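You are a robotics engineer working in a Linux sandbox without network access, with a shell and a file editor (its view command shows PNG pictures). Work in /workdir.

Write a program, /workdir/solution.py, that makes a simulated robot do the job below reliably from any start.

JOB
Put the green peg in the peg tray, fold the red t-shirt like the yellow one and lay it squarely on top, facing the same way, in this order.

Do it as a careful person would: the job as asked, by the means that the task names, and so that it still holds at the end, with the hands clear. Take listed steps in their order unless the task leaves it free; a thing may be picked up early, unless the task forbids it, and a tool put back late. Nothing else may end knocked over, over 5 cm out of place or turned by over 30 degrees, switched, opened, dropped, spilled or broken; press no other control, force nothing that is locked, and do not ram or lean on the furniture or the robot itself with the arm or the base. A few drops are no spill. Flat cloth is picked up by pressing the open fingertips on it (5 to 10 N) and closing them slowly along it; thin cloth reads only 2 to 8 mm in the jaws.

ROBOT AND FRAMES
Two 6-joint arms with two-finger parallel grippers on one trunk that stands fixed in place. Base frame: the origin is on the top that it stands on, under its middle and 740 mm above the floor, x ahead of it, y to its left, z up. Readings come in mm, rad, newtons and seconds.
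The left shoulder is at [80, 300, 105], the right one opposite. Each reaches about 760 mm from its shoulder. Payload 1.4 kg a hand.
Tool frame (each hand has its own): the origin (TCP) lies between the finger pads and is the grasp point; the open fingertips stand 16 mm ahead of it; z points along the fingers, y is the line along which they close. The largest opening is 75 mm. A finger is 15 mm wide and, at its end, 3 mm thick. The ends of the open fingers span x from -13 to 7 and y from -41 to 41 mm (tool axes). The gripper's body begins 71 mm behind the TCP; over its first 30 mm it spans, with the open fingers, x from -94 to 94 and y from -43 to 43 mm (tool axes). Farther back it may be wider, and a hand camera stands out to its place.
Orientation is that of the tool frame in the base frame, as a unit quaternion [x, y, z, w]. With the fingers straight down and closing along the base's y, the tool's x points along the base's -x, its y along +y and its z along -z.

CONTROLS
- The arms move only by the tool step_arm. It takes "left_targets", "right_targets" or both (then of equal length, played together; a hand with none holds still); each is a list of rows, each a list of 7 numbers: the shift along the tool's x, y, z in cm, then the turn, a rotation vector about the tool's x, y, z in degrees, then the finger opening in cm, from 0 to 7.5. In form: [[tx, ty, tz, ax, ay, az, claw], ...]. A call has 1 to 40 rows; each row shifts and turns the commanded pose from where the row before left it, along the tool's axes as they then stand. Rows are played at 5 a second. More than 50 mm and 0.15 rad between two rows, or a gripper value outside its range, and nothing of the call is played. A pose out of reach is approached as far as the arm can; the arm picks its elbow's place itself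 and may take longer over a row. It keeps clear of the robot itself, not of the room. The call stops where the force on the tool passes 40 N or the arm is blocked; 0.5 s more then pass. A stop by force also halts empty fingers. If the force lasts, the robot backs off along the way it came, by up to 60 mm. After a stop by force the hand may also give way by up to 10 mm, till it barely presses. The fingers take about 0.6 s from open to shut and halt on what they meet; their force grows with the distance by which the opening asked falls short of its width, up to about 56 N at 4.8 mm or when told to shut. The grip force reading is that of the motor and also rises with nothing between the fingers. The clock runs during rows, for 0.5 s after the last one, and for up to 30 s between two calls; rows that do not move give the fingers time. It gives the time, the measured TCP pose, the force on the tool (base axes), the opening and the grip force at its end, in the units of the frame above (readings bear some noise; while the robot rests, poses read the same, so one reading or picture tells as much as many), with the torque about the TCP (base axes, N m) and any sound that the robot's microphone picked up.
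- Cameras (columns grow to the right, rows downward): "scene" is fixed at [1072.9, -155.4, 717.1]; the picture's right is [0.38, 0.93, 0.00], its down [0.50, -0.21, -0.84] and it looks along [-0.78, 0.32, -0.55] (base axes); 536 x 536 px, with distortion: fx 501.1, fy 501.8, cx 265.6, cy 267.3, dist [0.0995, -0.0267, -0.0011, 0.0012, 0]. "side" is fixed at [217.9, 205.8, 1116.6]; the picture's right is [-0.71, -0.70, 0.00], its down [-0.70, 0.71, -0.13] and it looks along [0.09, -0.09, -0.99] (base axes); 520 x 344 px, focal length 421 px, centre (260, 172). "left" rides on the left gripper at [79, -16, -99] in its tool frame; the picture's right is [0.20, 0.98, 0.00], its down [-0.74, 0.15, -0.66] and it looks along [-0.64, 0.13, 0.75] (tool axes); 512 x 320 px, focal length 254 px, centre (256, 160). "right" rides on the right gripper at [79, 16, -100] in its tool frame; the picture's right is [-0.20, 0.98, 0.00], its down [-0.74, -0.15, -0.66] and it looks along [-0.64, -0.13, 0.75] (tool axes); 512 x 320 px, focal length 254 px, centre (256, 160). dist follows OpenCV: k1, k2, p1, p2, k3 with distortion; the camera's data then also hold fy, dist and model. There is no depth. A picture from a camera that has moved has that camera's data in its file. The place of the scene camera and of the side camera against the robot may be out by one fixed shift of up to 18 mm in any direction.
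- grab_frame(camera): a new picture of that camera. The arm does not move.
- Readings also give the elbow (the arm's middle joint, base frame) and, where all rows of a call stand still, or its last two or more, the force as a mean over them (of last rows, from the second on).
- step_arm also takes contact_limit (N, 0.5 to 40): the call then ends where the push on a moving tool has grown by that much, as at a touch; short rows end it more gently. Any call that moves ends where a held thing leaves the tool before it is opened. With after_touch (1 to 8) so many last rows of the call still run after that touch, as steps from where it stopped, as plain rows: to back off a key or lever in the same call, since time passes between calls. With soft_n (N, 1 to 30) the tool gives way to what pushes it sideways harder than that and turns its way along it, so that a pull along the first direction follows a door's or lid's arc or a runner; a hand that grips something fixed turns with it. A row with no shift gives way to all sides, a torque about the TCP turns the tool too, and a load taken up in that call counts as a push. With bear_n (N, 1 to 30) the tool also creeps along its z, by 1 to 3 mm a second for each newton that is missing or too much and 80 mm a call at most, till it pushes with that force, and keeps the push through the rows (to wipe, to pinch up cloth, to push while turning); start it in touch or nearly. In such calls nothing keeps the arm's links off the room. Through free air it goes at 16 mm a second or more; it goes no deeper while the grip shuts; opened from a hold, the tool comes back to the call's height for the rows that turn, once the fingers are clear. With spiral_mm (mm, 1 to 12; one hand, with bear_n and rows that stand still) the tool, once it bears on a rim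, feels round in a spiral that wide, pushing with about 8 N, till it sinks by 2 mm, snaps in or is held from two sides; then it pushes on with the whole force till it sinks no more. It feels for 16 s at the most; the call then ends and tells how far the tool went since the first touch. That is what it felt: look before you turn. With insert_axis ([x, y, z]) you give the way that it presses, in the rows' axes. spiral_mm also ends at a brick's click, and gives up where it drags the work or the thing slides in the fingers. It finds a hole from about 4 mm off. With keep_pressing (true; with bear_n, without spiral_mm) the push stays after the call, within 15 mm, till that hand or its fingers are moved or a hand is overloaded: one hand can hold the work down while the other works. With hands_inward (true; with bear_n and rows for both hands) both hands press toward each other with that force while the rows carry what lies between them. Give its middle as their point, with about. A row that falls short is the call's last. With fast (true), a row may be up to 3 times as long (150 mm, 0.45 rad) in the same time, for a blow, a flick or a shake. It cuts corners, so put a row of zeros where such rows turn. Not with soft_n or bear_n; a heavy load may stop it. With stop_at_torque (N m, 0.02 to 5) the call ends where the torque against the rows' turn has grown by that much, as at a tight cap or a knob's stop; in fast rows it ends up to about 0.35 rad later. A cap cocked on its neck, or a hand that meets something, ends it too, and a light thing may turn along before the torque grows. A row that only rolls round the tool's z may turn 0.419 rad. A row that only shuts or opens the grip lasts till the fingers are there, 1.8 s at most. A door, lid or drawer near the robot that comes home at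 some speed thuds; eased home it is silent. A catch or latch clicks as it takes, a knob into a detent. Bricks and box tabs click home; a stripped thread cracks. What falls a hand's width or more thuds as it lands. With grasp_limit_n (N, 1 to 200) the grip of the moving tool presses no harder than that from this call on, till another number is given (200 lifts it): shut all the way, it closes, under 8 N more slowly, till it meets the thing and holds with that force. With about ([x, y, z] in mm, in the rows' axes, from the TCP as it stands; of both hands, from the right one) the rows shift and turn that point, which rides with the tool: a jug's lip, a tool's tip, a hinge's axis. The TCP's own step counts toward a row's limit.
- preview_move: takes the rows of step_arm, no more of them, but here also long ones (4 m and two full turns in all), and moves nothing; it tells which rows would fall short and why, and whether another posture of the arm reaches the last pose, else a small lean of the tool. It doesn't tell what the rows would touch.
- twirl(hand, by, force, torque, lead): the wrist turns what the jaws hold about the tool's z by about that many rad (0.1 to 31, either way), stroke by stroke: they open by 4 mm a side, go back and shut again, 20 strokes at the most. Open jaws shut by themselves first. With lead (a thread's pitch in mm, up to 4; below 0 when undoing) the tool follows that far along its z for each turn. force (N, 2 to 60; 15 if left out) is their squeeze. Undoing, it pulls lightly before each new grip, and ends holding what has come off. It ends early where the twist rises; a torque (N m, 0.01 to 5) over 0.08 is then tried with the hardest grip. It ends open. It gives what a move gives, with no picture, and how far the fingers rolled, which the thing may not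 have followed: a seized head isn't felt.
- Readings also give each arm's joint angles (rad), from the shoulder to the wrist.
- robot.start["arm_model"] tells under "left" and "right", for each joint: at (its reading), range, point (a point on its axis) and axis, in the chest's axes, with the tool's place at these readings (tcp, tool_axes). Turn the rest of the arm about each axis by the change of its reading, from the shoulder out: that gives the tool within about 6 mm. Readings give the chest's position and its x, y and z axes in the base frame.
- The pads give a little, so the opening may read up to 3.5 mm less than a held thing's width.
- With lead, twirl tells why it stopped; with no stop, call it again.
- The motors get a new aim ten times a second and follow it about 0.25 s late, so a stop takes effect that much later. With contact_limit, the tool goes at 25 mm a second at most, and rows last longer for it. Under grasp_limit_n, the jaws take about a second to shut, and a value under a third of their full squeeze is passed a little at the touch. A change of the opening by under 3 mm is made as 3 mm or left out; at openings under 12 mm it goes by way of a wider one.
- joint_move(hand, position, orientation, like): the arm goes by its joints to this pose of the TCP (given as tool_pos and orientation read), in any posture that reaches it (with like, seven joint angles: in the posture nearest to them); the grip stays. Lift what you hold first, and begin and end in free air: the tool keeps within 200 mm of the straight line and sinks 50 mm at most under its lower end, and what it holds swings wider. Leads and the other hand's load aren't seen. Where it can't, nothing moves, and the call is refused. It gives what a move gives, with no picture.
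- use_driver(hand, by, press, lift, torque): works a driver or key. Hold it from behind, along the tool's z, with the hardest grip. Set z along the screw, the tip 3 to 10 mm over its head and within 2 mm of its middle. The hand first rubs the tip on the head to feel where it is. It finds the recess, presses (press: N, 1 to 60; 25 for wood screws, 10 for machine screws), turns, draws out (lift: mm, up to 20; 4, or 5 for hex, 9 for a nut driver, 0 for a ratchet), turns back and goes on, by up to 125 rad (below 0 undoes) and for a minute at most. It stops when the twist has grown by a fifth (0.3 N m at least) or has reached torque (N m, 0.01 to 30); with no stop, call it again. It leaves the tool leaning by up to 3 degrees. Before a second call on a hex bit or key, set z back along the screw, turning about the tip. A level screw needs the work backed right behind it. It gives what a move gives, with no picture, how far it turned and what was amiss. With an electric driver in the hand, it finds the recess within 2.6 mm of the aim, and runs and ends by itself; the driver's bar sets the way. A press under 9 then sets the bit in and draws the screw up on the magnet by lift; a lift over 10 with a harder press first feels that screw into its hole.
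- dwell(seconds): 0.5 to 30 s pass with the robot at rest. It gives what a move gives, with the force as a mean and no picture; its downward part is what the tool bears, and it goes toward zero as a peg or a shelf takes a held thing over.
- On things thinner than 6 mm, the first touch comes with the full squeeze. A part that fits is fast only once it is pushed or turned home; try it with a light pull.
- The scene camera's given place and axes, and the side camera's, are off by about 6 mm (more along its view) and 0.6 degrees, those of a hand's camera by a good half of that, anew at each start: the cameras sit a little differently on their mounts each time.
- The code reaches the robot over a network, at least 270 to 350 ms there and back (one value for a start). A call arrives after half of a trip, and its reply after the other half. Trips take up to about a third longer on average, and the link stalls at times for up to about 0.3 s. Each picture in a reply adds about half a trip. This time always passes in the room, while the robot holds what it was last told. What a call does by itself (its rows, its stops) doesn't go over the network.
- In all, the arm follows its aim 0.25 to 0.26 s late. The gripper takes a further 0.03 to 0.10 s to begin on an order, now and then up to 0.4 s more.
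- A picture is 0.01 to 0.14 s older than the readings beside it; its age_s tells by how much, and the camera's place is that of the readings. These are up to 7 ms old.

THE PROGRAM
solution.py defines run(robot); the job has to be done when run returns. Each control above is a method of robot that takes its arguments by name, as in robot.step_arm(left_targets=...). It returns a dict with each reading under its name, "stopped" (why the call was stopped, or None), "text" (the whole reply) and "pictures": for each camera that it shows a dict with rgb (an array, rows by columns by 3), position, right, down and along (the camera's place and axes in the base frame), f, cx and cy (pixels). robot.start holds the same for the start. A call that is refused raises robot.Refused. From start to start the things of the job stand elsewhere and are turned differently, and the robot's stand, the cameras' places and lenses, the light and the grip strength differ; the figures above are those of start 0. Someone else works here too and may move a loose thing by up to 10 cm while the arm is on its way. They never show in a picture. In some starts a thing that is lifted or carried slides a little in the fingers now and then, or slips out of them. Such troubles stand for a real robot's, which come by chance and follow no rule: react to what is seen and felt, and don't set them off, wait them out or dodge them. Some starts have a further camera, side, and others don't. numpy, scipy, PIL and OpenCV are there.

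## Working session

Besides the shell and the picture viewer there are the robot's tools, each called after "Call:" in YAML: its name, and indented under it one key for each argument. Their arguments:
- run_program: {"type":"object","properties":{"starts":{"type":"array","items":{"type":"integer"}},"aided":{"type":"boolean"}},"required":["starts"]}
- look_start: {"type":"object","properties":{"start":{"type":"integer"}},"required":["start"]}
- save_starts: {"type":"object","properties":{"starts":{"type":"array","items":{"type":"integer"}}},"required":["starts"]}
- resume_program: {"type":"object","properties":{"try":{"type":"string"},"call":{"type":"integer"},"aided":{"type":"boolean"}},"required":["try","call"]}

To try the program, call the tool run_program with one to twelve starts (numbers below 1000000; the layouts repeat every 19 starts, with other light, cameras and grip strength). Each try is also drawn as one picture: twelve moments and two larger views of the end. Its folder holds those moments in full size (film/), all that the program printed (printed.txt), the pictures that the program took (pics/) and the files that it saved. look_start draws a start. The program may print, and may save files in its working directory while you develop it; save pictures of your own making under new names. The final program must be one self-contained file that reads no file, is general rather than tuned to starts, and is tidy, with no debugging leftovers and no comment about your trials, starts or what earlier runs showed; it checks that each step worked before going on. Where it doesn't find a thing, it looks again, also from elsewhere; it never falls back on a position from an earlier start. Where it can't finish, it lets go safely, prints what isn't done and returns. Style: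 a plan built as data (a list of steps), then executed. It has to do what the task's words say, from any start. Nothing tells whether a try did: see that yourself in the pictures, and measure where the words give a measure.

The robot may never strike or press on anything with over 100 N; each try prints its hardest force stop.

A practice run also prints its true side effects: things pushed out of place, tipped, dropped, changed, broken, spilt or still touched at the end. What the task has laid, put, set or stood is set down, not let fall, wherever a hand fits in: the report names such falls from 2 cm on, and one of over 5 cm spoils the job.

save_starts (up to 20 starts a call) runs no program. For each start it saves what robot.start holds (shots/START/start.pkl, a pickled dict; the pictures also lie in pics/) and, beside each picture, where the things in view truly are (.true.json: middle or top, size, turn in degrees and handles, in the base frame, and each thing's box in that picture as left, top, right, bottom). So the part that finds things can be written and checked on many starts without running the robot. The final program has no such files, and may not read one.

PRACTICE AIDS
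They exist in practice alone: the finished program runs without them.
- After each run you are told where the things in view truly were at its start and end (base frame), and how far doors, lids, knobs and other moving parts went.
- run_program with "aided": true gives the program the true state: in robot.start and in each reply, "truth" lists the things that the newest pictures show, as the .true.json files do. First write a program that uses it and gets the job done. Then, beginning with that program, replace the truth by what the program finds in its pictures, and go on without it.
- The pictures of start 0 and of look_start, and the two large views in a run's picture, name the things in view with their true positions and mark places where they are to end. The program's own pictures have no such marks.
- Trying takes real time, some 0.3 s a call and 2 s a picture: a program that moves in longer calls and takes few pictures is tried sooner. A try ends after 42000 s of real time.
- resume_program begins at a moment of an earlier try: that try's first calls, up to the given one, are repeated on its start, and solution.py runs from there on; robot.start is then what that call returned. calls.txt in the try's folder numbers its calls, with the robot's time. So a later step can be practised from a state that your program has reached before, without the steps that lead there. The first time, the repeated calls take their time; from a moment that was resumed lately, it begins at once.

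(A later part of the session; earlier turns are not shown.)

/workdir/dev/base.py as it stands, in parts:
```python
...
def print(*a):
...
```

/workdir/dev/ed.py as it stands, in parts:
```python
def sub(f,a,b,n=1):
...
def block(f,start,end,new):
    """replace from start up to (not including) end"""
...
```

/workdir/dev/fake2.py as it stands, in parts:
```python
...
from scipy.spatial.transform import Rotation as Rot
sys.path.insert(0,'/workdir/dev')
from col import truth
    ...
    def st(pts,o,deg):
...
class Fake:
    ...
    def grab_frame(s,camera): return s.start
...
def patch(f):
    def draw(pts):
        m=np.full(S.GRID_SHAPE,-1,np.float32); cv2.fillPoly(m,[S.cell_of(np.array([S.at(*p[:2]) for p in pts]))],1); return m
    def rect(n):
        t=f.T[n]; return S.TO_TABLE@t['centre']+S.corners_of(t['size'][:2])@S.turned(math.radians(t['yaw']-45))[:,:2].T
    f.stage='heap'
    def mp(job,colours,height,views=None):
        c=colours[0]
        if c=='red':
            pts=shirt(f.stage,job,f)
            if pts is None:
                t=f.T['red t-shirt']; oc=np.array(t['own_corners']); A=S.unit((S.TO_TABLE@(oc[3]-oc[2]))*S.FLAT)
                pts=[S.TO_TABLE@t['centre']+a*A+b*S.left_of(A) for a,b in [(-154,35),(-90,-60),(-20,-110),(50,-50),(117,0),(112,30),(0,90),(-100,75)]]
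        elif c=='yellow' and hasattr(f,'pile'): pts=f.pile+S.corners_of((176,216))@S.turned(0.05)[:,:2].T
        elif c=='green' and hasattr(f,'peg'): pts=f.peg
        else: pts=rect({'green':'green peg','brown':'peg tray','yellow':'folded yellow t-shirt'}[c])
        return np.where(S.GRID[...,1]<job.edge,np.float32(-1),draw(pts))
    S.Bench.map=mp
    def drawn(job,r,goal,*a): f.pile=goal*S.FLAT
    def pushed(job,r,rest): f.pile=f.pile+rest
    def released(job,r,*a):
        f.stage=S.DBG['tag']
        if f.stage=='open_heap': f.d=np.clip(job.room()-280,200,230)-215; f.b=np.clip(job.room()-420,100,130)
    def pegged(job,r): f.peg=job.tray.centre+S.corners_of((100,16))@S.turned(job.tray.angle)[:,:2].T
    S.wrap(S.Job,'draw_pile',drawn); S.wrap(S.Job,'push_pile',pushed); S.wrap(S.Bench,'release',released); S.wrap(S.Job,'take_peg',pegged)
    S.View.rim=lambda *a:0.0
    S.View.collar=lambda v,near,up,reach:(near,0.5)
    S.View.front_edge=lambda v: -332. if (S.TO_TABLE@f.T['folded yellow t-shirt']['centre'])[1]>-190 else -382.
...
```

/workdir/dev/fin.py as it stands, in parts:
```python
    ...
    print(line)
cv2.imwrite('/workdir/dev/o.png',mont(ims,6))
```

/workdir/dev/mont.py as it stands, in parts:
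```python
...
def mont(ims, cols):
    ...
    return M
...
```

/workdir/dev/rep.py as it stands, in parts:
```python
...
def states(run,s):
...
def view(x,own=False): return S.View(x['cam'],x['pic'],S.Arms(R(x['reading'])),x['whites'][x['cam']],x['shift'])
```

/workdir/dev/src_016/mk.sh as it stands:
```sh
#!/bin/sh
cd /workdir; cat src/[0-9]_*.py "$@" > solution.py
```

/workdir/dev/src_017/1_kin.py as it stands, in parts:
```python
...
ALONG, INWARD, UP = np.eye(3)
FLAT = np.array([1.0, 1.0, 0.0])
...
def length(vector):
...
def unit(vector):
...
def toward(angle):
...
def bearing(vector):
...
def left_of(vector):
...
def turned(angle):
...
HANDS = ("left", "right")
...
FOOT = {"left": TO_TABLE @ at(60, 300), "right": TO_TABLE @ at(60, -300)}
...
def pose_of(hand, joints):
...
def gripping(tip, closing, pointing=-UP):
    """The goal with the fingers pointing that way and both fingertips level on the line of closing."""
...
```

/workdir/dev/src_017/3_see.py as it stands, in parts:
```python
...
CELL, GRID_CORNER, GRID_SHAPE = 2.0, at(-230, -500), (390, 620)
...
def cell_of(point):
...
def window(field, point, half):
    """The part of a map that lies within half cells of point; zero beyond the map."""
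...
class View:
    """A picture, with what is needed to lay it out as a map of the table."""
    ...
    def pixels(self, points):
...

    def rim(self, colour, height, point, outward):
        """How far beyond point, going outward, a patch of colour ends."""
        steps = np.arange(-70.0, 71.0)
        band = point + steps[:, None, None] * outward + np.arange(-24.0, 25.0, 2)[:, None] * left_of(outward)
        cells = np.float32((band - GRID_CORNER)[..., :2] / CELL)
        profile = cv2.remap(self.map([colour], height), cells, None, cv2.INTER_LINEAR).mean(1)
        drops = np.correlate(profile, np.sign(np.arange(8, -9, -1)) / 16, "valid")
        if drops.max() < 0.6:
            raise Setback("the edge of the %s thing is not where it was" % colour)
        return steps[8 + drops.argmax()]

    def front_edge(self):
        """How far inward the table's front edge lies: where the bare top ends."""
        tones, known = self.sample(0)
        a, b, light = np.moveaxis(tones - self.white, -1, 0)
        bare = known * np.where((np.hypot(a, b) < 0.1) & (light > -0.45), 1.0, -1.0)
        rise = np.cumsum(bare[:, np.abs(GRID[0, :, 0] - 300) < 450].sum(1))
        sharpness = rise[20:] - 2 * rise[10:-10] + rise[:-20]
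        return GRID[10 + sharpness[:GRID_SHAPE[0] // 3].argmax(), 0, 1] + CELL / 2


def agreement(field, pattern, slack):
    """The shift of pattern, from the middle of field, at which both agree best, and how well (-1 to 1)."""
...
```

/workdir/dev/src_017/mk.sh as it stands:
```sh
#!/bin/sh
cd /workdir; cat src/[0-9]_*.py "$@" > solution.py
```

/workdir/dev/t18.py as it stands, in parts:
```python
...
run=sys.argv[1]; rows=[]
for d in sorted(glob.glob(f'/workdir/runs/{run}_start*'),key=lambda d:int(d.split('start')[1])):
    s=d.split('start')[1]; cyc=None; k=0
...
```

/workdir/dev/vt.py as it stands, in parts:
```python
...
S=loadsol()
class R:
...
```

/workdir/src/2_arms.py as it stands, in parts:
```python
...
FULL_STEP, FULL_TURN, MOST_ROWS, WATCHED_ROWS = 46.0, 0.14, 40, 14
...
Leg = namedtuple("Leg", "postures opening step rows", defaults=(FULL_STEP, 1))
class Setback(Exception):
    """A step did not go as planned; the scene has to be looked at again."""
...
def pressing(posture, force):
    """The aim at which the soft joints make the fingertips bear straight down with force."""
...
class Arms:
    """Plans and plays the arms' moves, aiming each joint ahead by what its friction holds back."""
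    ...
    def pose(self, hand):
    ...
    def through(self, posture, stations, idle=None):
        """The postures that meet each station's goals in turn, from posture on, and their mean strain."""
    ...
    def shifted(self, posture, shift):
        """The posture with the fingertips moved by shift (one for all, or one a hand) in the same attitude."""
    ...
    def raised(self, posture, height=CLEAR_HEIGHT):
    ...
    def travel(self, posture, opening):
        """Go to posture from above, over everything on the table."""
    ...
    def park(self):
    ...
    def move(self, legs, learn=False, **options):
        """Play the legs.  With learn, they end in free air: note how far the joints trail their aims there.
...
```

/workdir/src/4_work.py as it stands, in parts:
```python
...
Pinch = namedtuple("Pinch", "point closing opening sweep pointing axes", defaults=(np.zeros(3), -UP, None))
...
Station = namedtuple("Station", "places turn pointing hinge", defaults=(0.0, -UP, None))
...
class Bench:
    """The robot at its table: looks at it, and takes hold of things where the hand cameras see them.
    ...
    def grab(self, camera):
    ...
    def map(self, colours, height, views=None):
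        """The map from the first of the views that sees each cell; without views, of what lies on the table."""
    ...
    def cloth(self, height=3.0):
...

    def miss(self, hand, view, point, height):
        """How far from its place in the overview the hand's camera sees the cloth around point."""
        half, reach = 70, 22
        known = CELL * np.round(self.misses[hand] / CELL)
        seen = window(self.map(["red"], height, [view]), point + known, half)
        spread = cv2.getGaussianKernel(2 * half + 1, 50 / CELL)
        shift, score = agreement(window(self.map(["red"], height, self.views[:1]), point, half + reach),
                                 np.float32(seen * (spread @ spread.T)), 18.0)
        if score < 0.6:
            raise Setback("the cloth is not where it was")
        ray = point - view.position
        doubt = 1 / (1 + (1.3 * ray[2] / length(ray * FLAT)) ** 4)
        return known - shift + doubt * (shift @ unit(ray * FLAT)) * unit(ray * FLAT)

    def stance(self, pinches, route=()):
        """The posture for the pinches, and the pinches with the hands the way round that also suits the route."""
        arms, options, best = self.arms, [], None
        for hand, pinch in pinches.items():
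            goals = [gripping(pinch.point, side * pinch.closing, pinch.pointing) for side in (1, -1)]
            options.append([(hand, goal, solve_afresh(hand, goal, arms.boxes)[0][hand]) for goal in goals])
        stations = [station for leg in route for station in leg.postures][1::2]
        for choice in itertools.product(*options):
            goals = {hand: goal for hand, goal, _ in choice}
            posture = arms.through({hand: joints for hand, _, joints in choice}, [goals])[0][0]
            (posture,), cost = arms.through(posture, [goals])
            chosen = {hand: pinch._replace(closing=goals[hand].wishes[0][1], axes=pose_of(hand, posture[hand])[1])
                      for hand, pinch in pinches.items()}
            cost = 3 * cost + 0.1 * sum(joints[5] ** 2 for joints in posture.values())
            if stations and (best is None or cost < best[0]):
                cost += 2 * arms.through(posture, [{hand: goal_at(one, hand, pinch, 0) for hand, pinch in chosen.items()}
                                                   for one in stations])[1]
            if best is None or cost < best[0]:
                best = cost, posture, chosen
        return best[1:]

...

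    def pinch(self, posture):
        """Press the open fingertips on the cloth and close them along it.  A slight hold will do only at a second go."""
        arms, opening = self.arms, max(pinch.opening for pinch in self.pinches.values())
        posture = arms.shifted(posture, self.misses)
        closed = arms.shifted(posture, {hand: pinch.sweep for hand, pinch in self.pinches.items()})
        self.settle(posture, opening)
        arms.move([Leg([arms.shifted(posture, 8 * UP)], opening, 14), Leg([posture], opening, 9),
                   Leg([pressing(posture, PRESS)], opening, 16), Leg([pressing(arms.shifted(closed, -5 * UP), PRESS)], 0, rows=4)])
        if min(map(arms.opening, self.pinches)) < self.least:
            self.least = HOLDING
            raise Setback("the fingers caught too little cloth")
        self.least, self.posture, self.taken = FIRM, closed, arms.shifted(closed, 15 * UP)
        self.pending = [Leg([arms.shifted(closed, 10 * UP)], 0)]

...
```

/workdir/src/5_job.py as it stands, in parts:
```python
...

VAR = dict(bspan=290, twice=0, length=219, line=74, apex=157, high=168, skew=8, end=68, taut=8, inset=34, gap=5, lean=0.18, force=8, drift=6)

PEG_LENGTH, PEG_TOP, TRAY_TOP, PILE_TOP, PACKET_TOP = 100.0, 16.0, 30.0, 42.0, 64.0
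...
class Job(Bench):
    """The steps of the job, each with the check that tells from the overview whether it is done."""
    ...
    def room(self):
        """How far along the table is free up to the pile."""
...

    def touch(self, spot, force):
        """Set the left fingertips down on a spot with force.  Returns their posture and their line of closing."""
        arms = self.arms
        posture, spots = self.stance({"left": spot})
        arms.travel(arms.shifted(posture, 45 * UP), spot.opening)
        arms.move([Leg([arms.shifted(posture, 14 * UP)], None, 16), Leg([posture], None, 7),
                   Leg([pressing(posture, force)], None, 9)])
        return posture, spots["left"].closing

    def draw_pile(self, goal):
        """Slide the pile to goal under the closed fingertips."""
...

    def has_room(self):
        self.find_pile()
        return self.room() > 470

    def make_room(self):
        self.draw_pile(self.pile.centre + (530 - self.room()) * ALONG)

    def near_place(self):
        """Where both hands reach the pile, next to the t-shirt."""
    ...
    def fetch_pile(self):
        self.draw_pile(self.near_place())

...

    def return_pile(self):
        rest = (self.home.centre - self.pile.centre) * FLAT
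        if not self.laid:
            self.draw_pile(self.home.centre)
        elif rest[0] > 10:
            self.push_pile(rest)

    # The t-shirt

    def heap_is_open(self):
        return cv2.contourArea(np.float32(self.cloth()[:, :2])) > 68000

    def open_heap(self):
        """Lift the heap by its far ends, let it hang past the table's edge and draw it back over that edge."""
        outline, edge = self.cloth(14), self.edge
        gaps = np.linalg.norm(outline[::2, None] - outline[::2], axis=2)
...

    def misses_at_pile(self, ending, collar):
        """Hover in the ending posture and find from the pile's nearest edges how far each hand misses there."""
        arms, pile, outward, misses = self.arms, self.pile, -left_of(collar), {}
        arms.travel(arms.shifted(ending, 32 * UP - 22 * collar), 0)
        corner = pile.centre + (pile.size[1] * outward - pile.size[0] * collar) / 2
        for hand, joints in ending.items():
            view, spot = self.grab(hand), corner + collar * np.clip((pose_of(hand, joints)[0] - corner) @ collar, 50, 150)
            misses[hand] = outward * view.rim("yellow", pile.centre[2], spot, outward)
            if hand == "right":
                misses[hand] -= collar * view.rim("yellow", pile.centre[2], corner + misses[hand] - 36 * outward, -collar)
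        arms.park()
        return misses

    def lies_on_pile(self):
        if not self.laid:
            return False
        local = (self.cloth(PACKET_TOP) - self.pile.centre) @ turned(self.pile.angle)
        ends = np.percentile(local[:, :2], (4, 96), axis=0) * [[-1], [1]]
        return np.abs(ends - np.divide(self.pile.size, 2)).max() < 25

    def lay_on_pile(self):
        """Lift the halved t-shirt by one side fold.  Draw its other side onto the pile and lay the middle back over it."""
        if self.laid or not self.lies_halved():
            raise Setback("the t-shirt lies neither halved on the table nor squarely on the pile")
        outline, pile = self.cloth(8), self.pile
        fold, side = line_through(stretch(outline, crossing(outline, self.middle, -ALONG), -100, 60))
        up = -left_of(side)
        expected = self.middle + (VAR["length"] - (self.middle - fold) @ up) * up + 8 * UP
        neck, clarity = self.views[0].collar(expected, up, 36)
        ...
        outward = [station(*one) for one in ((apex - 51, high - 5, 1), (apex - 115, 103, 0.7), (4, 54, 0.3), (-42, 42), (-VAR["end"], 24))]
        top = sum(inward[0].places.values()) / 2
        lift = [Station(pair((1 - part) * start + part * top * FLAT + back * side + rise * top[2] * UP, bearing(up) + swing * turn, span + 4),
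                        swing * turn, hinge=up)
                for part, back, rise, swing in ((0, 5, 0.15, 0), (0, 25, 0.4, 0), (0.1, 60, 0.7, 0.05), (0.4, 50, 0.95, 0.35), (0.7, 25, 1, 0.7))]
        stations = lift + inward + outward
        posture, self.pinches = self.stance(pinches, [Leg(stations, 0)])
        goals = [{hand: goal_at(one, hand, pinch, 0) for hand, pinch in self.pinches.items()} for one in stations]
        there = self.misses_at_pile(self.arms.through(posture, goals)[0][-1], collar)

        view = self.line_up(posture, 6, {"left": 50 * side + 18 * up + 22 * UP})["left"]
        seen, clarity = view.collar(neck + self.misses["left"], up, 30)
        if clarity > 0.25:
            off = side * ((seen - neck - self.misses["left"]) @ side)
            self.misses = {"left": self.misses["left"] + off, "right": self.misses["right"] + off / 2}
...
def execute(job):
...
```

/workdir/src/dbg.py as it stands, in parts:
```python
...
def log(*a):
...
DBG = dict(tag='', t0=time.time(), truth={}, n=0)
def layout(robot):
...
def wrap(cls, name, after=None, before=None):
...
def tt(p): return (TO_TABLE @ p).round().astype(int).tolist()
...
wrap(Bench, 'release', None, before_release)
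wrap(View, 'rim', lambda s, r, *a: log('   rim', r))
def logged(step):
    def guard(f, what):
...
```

```bash
cd /workdir; cp -r src dev/src_019; cat > /tmp/e.py <<'E'
import sys; sys.path.insert(0,'/workdir/dev')
from ed import *
block('3_see.py','    def rim(self','    def front_edge','')
block('4_work.py','    def miss(self, hand','    def stance','''    def displacement(self, seen, colour, height, point, known):
        """How far from its place in the overview a hand camera's map shows the colour around point."""
        half, reach, known = 70, 22, CELL * np.round(known * FLAT / CELL)
        spread = cv2.getGaussianKernel(2 * half + 1, 50 / CELL)
        shift, score = agreement(window(self.map([colour], height, self.views[:1]), point, half + reach),
                                 np.float32(window(seen, point + known, half) * (spread @ spread.T)), 18.0)
        if score < 0.6:
            raise Setback("the %s t-shirt is not where it was" % colour)
        return known - shift

    def miss(self, hand, view, point, height):
        """The hand's miss at a point on the cloth.  A slanted view counts for little along its line of sight."""
        known, ray = self.misses[hand] * FLAT, point - view.position
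        change = self.displacement(self.map(["red"], height, [view]), "red", height, point, known) - known
        doubt = 1 / (1 + (1.3 * ray[2] / length(ray * FLAT)) ** 4)
        return known + change - doubt * (change @ unit(ray * FLAT)) * unit(ray * FLAT)

''')
sub('4_work.py','    def pinch(self, posture):','''    def touch(self, posture, opening, force):
        """Set the fingertips down on the posture's places, bearing with force."""
        arms = self.arms
        arms.travel(arms.shifted(posture, 45 * UP), opening)
        arms.move([Leg([arms.shifted(posture, 14 * UP)], None, 16), Leg([posture], None, 7),
                   Leg([pressing(posture, force)], None, 9)])

    def pinch(self, posture):''')
block('5_job.py','    def touch(self, spot','    def has_room','''    def draw_pile(self, goal, angle):
        """Slide the pile to goal under the closed left fingertips, and turn it to angle on the way."""
        arms, way, self.pile_moved = self.arms, unit((goal - self.pile.centre) * FLAT), True
        lead = 42 * way - 9 * INWARD + PILE_TOP * UP
        places = np.linspace(self.pile.centre * FLAT + lead, goal * FLAT + lead + 27 * way, 6)
        posture, spots = self.stance({"left": Pinch(places[0], left_of(unit((places.mean(0) - FOOT["left"]) * FLAT)), 0)})
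        turns = np.linspace(0, np.clip(angle - self.pile.angle, -0.25, 0.25), len(places))
        postures = arms.through(posture, [{"left": gripping(place, turned(turn) @ spots["left"].closing)}
                                          for place, turn in zip(places, turns)])[0]
        self.touch(posture, 0, VAR["force"])
        arms.move([Leg([pressing(one, VAR["force"]) for one in postures], 0, 14)], most=2 * WATCHED_ROWS)
        arms.move([Leg([arms.shifted(arms.posture(["left"]), 25 * UP)], 0, 14), Leg([arms.raised(postures[-1], 130)], 0)])

    def push_pile(self):
        """Push the pile home by its lowest t-shirt, with the open left fingertips brushing the table."""
        arms, miss = self.arms, self.misses["left"] * FLAT
        way = toward(np.clip(bearing(self.home.centre - self.pile.centre), -0.25, 0.25))
        start = self.pile.centre * FLAT + 94 * left_of(toward(self.pile.angle)) - 42 * way + miss
        end, pointing, arms.boxes = self.home.centre * FLAT - 102 * way + miss, -UP + VAR["lean"] * way, [self.tray]
        route = [Leg([Station({"left": place}, pointing=pointing) for place in (start, end)], 0)]
        posture, spots = self.stance({"left": Pinch(start, left_of(way), 0, pointing=pointing)}, route)
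        self.touch(posture, 72, 4)
        level = aim = arms.pose("left")[0][2] + VAR["gap"]
        for index, place in enumerate(np.linspace(start, end, math.ceil(length(end - start) / 42) + 1)):
            posture = arms.through(posture, [{"left": gripping(place + aim * UP, spots["left"].closing, pointing)}])[0][0]
            arms.move([Leg([posture], 72, 14)])
            aim = np.clip(aim - np.clip(0.9 * (arms.pose("left")[0][2] - level), -2, 8) * (index > 0), level - 16, level + 2)
        posture = arms.shifted(arms.posture(["left"]), 4 * UP - 30 * way)
        arms.move([Leg([posture], 72, 14), Leg([arms.raised(posture, 130)], 72)])

''')
sub('5_job.py','self.draw_pile(self.pile.centre + (530 - self.room()) * ALONG)','self.draw_pile(self.pile.centre + (530 - self.room()) * ALONG, self.pile.angle)')
sub('5_job.py','self.draw_pile(self.near_place())','self.draw_pile(self.near_place(), math.radians(88))')
block('5_job.py','    def return_pile','    # The t-shirt','''    def return_pile(self):
        if not self.laid:
            self.draw_pile(self.home.centre, self.home.angle)
        elif (self.home.centre - self.pile.centre) @ ALONG > 10:
            self.push_pile()

''')
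block('5_job.py','    def misses_at_pile','    def lies_on_pile','''    def misses_at_pile(self, ending):
        """Touch the pile in the attitude of the ending posture, and see from its edges how far each hand misses there."""
        arms, pile, misses = self.arms, self.pile, {}
        middle = sum(pose_of(hand, joints)[0] for hand, joints in ending.items()) / 2
        self.touch(arms.shifted(ending, pile.centre * FLAT - 45 * left_of(toward(pile.angle)) + PILE_TOP * UP - middle), 0, 4)
        for hand in HANDS:
            tip = arms.pose(hand)[0]
            rise = np.clip(tip[2] - PILE_TOP, -18, 18)
            seen = self.map(["yellow"], PILE_TOP + rise - 7, [self.grab(hand)])
            misses[hand] = self.displacement(seen, "yellow", pile.centre[2], tip, np.zeros(3)) + (rise + 3) * UP
        arms.park()
        return misses

''')
sub('5_job.py','self.misses_at_pile(self.arms.through(posture, goals)[0][-1], collar)','self.misses_at_pile(self.arms.through(posture, goals)[0][-1])')
sub('5_job.py','line=74, apex=157, high=168, skew=8, end=68, taut=8, inset=34, gap=5, lean=0.18, force=8, drift=6','line=78, apex=151, high=168, skew=8, end=68, taut=8, inset=10, gap=1, lean=0.22, force=14, drift=16')
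sub('dbg.py',"wrap(View, 'rim', lambda s, r, *a: log('   rim', r))\n","")
sub('/workdir/dev/fake2.py',"def pushed(job,r,rest): f.pile=f.pile+rest","def pushed(job,r): f.pile=job.home.centre*S.FLAT")
sub('/workdir/dev/fake2.py',"    S.View.rim=lambda *a:0.0\n","")
E
python3 /tmp/e.py; src/mk.sh src/dbg.py dev/r17.py
cat > dev/t19.py <<'E'
"""yellow displacement in the hover views before the lay"""
import sys; sys.path.insert(0,'/workdir/dev')
from rep import *
run=sys.argv[1]; ims=[]; S.log=lambda *a:None
inner=S.agreement
def ag(*a):
    r=inner(*a); ag.score=r[1]; return r[0],1.0
S.agreement=ag
for d in sorted(glob.glob(f'/workdir/runs/{run}_start*'),key=lambda d:int(d.split('start')[1])):
    s=d.split('start')[1]; st=states(run,s)
    i=[k for k,x in enumerate(st) if x['tag']=='lay_on_pile' and x['cam'] in S.HANDS]
    if not i: continue
    ov=[x for x in st[:i[0]] if x['cam']=='side'][-1]
    b=S.Bench.__new__(S.Bench); b.views=[view(ov)]; b.edge=ov['edge']; line=s
    for x in [st[k] for k in i[:2]]:
        v=view(x); tip=S.Arms(R(x['reading'])).pose(x['cam'])[0]
        h=float(sys.argv[2]) if len(sys.argv)>2 else tip[2]-7
        seen=b.map(['yellow'],h,[v]); m=b.displacement(seen,'yellow',39,tip,np.zeros(3))
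        line+=f"  {x['cam']} tip {tip.round()} {m[:2]} {ag.score:.2f}"
        im=cv2.remap(v.picture['rgb'][:,:,::-1].copy(),v.pixels(S.GRID+h*S.UP),None,cv2.INTER_LINEAR); im[seen==0]//=3
        cs=cv2.findContours(np.uint8(b.map(['yellow'],39)>0),cv2.RETR_LIST,cv2.CHAIN_APPROX_NONE)[0]
        cv2.drawContours(im,cs,-1,(0,255,0),1,offset=tuple(int(a) for a in m[:2]/2)); c=S.cell_of(tip); cv2.circle(im,tuple(map(int,c)),2,(255,0,255),-1)
        im=cv2.resize(cv2.getRectSubPix(im,(150,150),tuple(map(float,c)))[::-1],None,fx=2,fy=2); cv2.putText(im,s+x['cam'],(5,15),0,0.5,(0,255,255),1); ims.append(im)
    print(line)
cv2.imwrite('/workdir/dev/o.png',mont(ims,6))
E
python3 dev/t19.py 018 35
```

```text
76  right tip [ 486. -305.   97.] [8. 6.] 0.93  left tip [ 478. -156.   97.] [-6.  4.] 0.94
77  right tip [ 502. -313.  103.] [ -8. -16.] 0.95  left tip [ 502. -169.  110.] [0. 0.] 0.95
78  right tip [ 502. -293.   97.] [ 2. -6.] 0.93  left tip [ 483. -148.  101.] [-4.  2.] 0.95
79  right tip [ 471. -262.   99.] [ 4. -4.] 0.94  left tip [ 467. -116.   96.] [0. 8.] 0.94
80  right tip [ 489. -254.  101.] [10. -6.] 0.94  left tip [ 483. -108.  102.] [ 6. -2.] 0.95
84  right tip [ 500. -238.   87.] [2. 2.] 0.93  left tip [ 482. -101.   95.] [ 0. -2.] 0.95
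88  right tip [ 493. -319.  102.] [10. -6.] 0.93  left tip [ 493. -169.   97.] [-6.  4.] 0.94
89  right tip [ 499. -253.  108.] [10. 10.] 0.91  left tip [ 494. -107.   99.] [-2.  2.] 0.94
90  right tip [ 531. -289.  109.] [  4. -16.] 0.94  left tip [ 485. -148.  100.] [ 0. -2.] 0.94
91  right tip [ 510. -306.  101.] [14.  8.] 0.93  left tip [ 487. -162.   99.] [2. 2.] 0.95
92  right tip [ 512. -307.  104.] [24. 22.] 0.89  right tip [ 509. -306.  101.] [24. 22.] 0.89
93  right tip [ 475. -311.   94.] [ -4. -16.] 0.94  left tip [ 482. -161.   81.] [6. 2.] 0.94
```

View /workdir/dev/o.png

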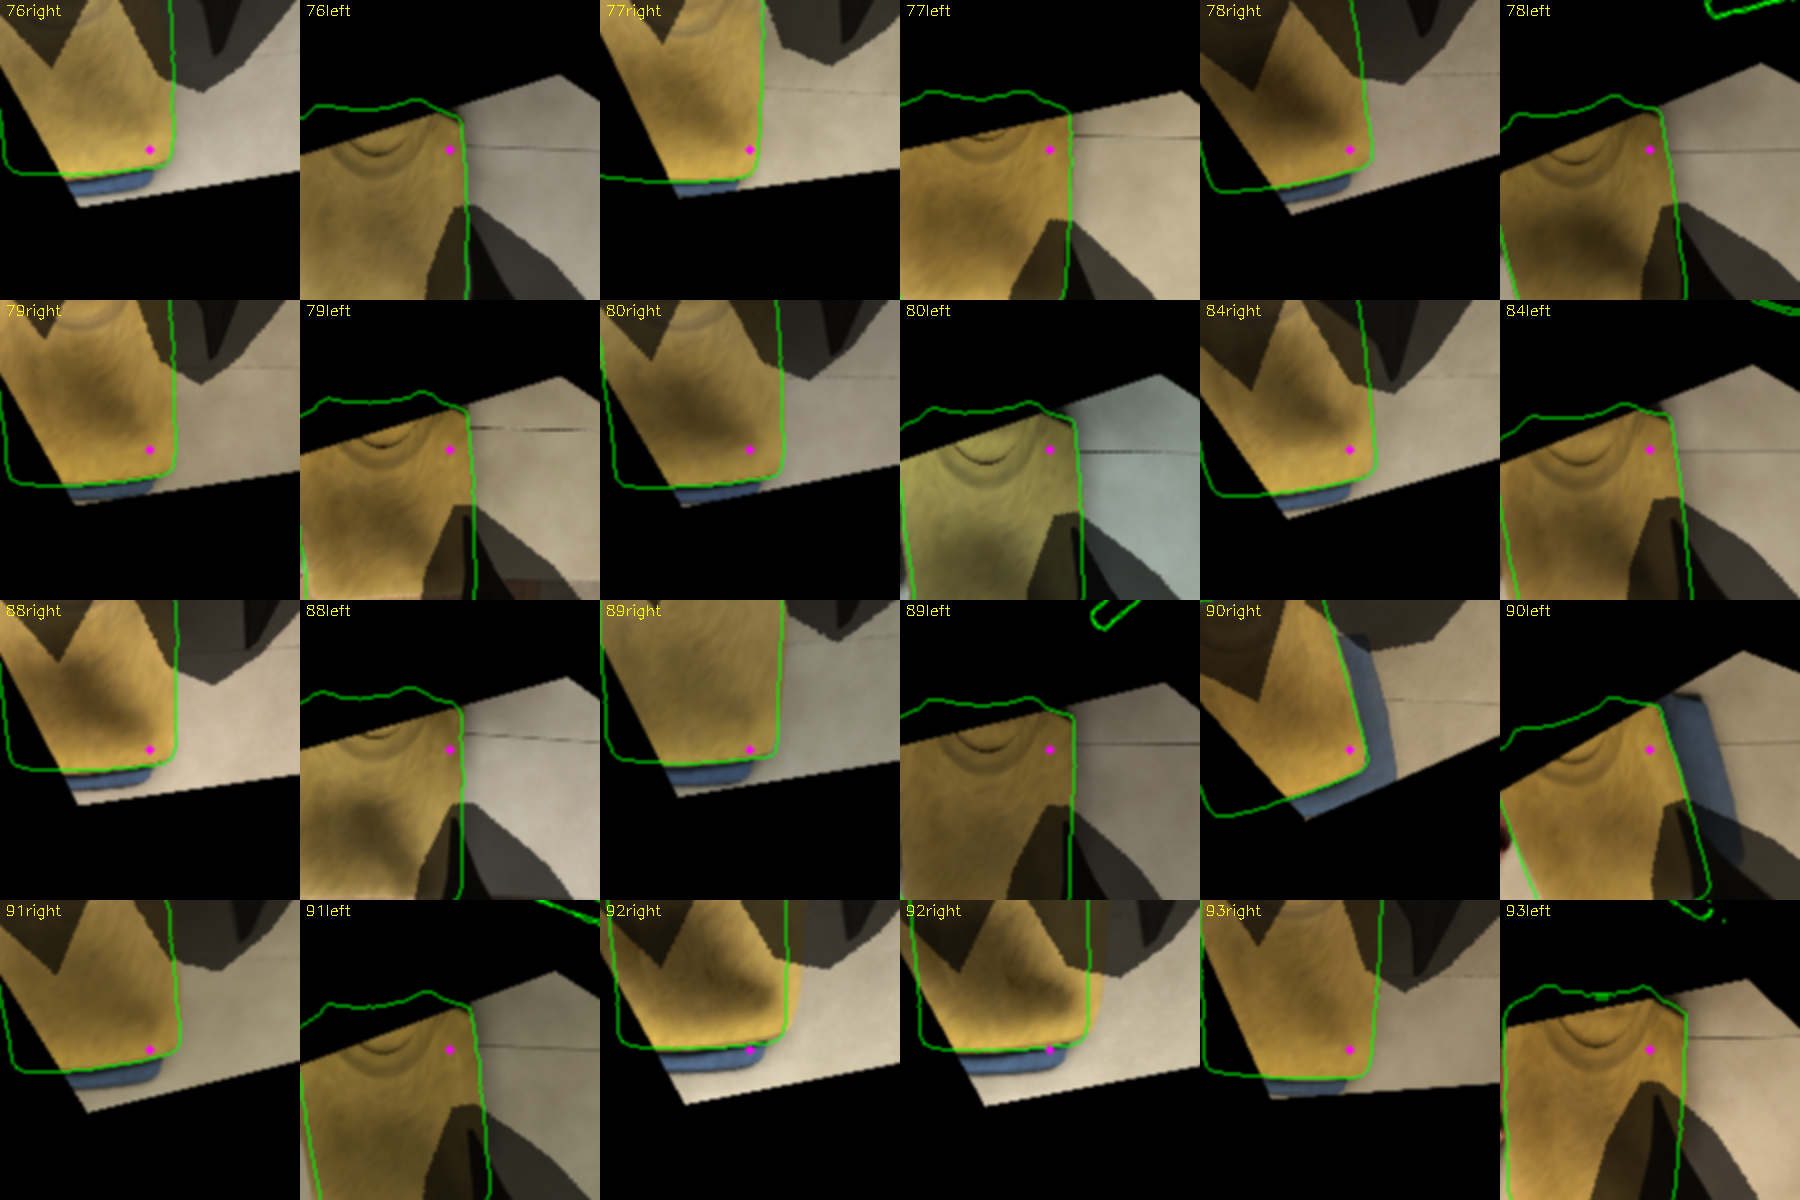

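```bash
cd /workdir; cat > /tmp/e.py <<'E'
import sys; sys.path.insert(0,'/workdir/dev')
from ed import *
sub('4_work.py','''arms.move([Leg([arms.shifted(posture, 14 * UP)], None, 16), Leg([posture], None, 7),
                   Leg([pressing(posture, force)], None, 9)])''','''arms.move([Leg([arms.shifted(posture, 20 * UP)], None, 13), Leg([posture], None, 7),
                   Leg([pressing(posture, force)], None, 9)])''')
sub('5_job.py','np.clip(tip[2] - PILE_TOP, -18, 18)','np.clip(tip[2] - PILE_TOP, -25, 25)')
sub('5_job.py','PILE_TOP * UP - middle), 0, 4)','PILE_TOP * UP - middle), 0, 5)')
E
python3 /tmp/e.py
cat > dev/r20.py <<'E'
def run(robot):
    DBG['scene']=('lay_on_pile','return_pile')
    log('VARIANT',layout(robot),VAR); execute(Job(robot))
E
src/mk.sh src/dbg.py dev/r20.py; python3 dev/fake2.py $(seq 0 18) 2>&1 | grep -v -E "hinge|done\?|   pile|   lie|collar|RELEASE" | cut -c1-170
```

```text
Done.
start 0 cpu 4.0 clock 197.2
   STANCE spread right [ 453.7 -262.     3. ] tilt 39 off 2 slant -0.1
   there {'left': array([  0. ,   0. , -10.4]), 'right': array([  0.,   0., -22.])}
Done.
start 1 cpu 3.9 clock 208.0
   STANCE put_peg left [   8. -282.    4.] tilt 6 off 14 slant 0.9
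   STANCE spread right [ 439.9 -261.6    3. ] tilt 36 off 2 slant -0.1
   there {'left': array([  0. ,   0. , -10.6]), 'right': array([  0.,   0., -22.])}
WARN lay_on_pile CLOSE 62 22 row,ballL,ballR [5, 3, 3] of 8 [array([ 489.1, -163.5,  362.4]), array([ 472.5, -310.5,  357.1])]
Done.
start 2 cpu 3.8 clock 211.6
   STANCE spread right [ 453.7 -262.     3. ] tilt 39 off 2 slant -0.1
   STANCE fetch_pile left [ 682.  -234.5   42. ] tilt 33 off 1 slant 0.0
   STANCE lay_on_pile right [ 103.  -319.1    4. ] tilt 30 off 0 slant 0.1
   there {'left': array([ 0. ,  0. , -9.9]), 'right': array([  0.,   0., -22.])}
Done.
start 3 cpu 3.7 clock 200.0
   STANCE spread right [ 453.8 -261.9    3. ] tilt 39 off 2 slant -0.1
   STANCE spread left [371.1 -44.7   2. ] tilt 37 off 31 slant 0.1
   STANCE fetch_pile left [ 728.  -184.5   42. ] tilt 34 off 1 slant 0.0
   there {'left': array([ 0. ,  0. , -9.3]), 'right': array([  0.,   0., -22.])}
Done.
start 4 cpu 3.6 clock 198.0
   STANCE spread right [ 453.8 -261.9    3. ] tilt 39 off 2 slant -0.1
   STANCE spread left [371.1 -44.7   2. ] tilt 37 off 31 slant 0.1
   there {'left': array([ 0. ,  0. , -9.3]), 'right': array([  0.,   0., -22.])}
Done.
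start 5 cpu 3.8 clock 197.2
   STANCE spread right [ 443.8 -261.8    3. ] tilt 37 off 2 slant -0.1
   there {'left': array([ 0. ,  0. , -9.3]), 'right': array([  0.,   0., -22.])}
Done.
start 6 cpu 3.8 clock 208.7
   STANCE spread right [ 453.8 -261.9    3. ] tilt 39 off 2 slant -0.1
   STANCE spread left [371.1 -44.7   2. ] tilt 37 off 31 slant 0.1
   STANCE fetch_pile left [ 724. -181.   42.] tilt 33 off 1 slant 0.0
   there {'left': array([ 0. ,  0. , -8.7]), 'right': array([  0.,   0., -22.])}
Done.
start 7 cpu 3.9 clock 211.7
   STANCE spread right [ 453.7 -262.     3. ] tilt 39 off 2 slant -0.1
   STANCE fetch_pile left [ 710.  -234.5   42. ] tilt 37 off 1 slant 0.0
   STANCE lay_on_pile right [ 103.  -319.1    4. ] tilt 30 off 0 slant 0.1
   there {'left': array([  0. ,   0. , -10.2]), 'right': array([  0.,   0., -22.])}
Done.
start 8 cpu 3.8 clock 209.9
   STANCE spread right [ 453.8 -261.9    3. ] tilt 39 off 2 slant -0.1
   STANCE spread left [371.1 -44.7   2. ] tilt 37 off 31 slant 0.1
   STANCE fetch_pile left [ 746.  -175.7   42. ] tilt 36 off 1 slant 0.0
   there {'left': array([ 0. ,  0. , -9.3]), 'right': array([  0.,   0., -22.])}
Done.
start 9 cpu 3.9 clock 208.2
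   STANCE spread right [ 453.7 -262.     3. ] tilt 39 off 2 slant -0.1
   STANCE fetch_pile left [ 688.  -234.5   42. ] tilt 34 off 1 slant 0.0
   STANCE lay_on_pile right [ 103.  -319.1    4. ] tilt 30 off 0 slant 0.1
   there {'left': array([  0. ,   0. , -10.2]), 'right': array([  0.,   0., -22.])}
Done.
start 10 cpu 4.1 clock 221.5
   STANCE put_peg left [  -8. -286.    4.] tilt 17 off 11 slant 1.6
   STANCE spread right [ 453.7 -262.     3. ] tilt 39 off 2 slant -0.1
   STANCE lay_on_pile right [ 103.  -319.1    4. ] tilt 30 off 0 slant 0.1
   there {'left': array([ 0. ,  0. , -9.9]), 'right': array([  0.,   0., -22.])}
Done.
start 11 cpu 3.6 clock 210.0
   STANCE spread right [ 453.8 -261.9    3. ] tilt 39 off 2 slant -0.1
   STANCE spread left [371.1 -44.7   2. ] tilt 37 off 31 slant 0.1
   STANCE fetch_pile left [ 734.  -177.5   42. ] tilt 34 off 1 slant 0.0
   there {'left': array([ 0. ,  0. , -9.3]), 'right': array([  0.,   0., -22.])}
Done.
start 12 cpu 3.7 clock 200.5
   STANCE spread right [ 453.7 -262.     3. ] tilt 39 off 2 slant -0.1
   there {'left': array([  0.,   0., -10.]), 'right': array([  0.,   0., -22.])}
Done.
start 13 cpu 3.6 clock 187.2
   STANCE spread right [ 453.8 -261.9    3. ] tilt 39 off 2 slant -0.1
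WARN spread LIMIT left [420.6 -65.2 164.4] [-58.2  11.1  79.4  87.4   1.1  19.8]
   there {'left': array([ 0. ,  0. , -9.2]), 'right': array([  0.,   0., -22.])}
Done.
start 14 cpu 3.8 clock 203.1
   STANCE spread right [ 453.7 -262.     3. ] tilt 39 off 2 slant -0.1
   STANCE lay_on_pile right [ 103.  -319.1    4. ] tilt 30 off 0 slant 0.1
   there {'left': array([  0. ,   0. , -10.2]), 'right': array([  0.,   0., -22.])}
Done.
start 15 cpu 4.1 clock 215.7
   STANCE spread right [ 453.7 -262.     3. ] tilt 39 off 2 slant -0.1
   STANCE lay_on_pile right [ 103.  -319.1    4. ] tilt 30 off 0 slant 0.1
   there {'left': array([ 0. ,  0. , -9.9]), 'right': array([  0.,   0., -22.])}
Done.
start 16 cpu 3.9 clock 205.6
   STANCE spread right [ 441.9 -261.6    3. ] tilt 36 off 2 slant -0.1
   there {'left': array([  0. ,   0. , -10.4]), 'right': array([  0.,   0., -22.])}
WARN lay_on_pile CLOSE 63 20 row,ballL,ballR [5, 3, 3] of 8 [array([ 486. , -166.9,  359. ]), array([ 472.8, -310.6,  357.2])]
Done.
start 17 cpu 4.1 clock 206.8
WARN open_heap OWN right [  24.  -252.8  113. ]
   STANCE spread right [ 453.7 -262.     3. ] tilt 39 off 2 slant -0.1
   STANCE lay_on_pile right [ 103.  -319.1    4. ] tilt 30 off 0 slant 0.1
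   there {'left': array([  0. ,   0. , -10.2]), 'right': array([  0.,   0., -22.])}
Done.
start 18 cpu 4.1 clock 203.9
   STANCE spread right [ 435.9 -261.6    3. ] tilt 35 off 1 slant -0.1
   there {'left': array([  0. ,   0. , -10.5]), 'right': array([  0.,   0., -22.])}
WARN lay_on_pile CLOSE 63 21 row,ballL,ballR [5, 3, 3] of 8 [array([ 486.8, -165.9,  360.5]), array([ 472.7, -310.5,  357.2])]
```

```bash
cd /workdir; cat > dev/r20.py <<'E'
def run(robot):
    n = layout(robot); job = Job(robot)
    DBG['scene']=('lay_on_pile','return_pile')
    if n in (0, 8):
        job.fixed = ['scene']; DBG['scene'] = ()
        wrap(Bench, 'look', lambda s, r, *a: s.grab('side'))
    def slabs(s, r, *a):
        T = {t['name']: t for t in robot.grab_frame(camera='side')['truth'] if 'centre' in t}
        with open('snaps.txt', 'a') as f: builtins.print(repr(('slab', ('side',), {})), file=f)
        with open('states.pkl', 'ab') as f: pickle.dump(('slab', 'side', DBG['n'], {k: v for k, v in s.arms.reading.items() if k != 'pictures'}, s.offset, s.whites, s.edge), f)
        DBG['n'] += 1; DBG['truth'].update(T)
        log('   SLAB', [(n[7:-8], tt(T[n]['centre']), T[n]['yaw'] + 45) for n in ('folded yellow t-shirt', 'folded blue t-shirt') if n in T])
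    if 'truth' in robot.start and hasattr(robot, 'twirl'):
        wrap(Job, 'draw_pile', slabs); wrap(Job, 'push_pile', slabs)
    log('VARIANT',n,VAR,job.fixed); execute(job)
E
src/mk.sh src/dbg.py dev/r20.py; python3 dev/fake2.py 0 5 2>&1 | tail -3 | cut -c1-170; cp -r src dev/src_020
```

```text
   done? return_pile False
   pile [ 604. -170.   64.] 94 true [([601, -164, 31], 97.0), ([594, -164, 10], 95.0)]
   done? return_pile True
```

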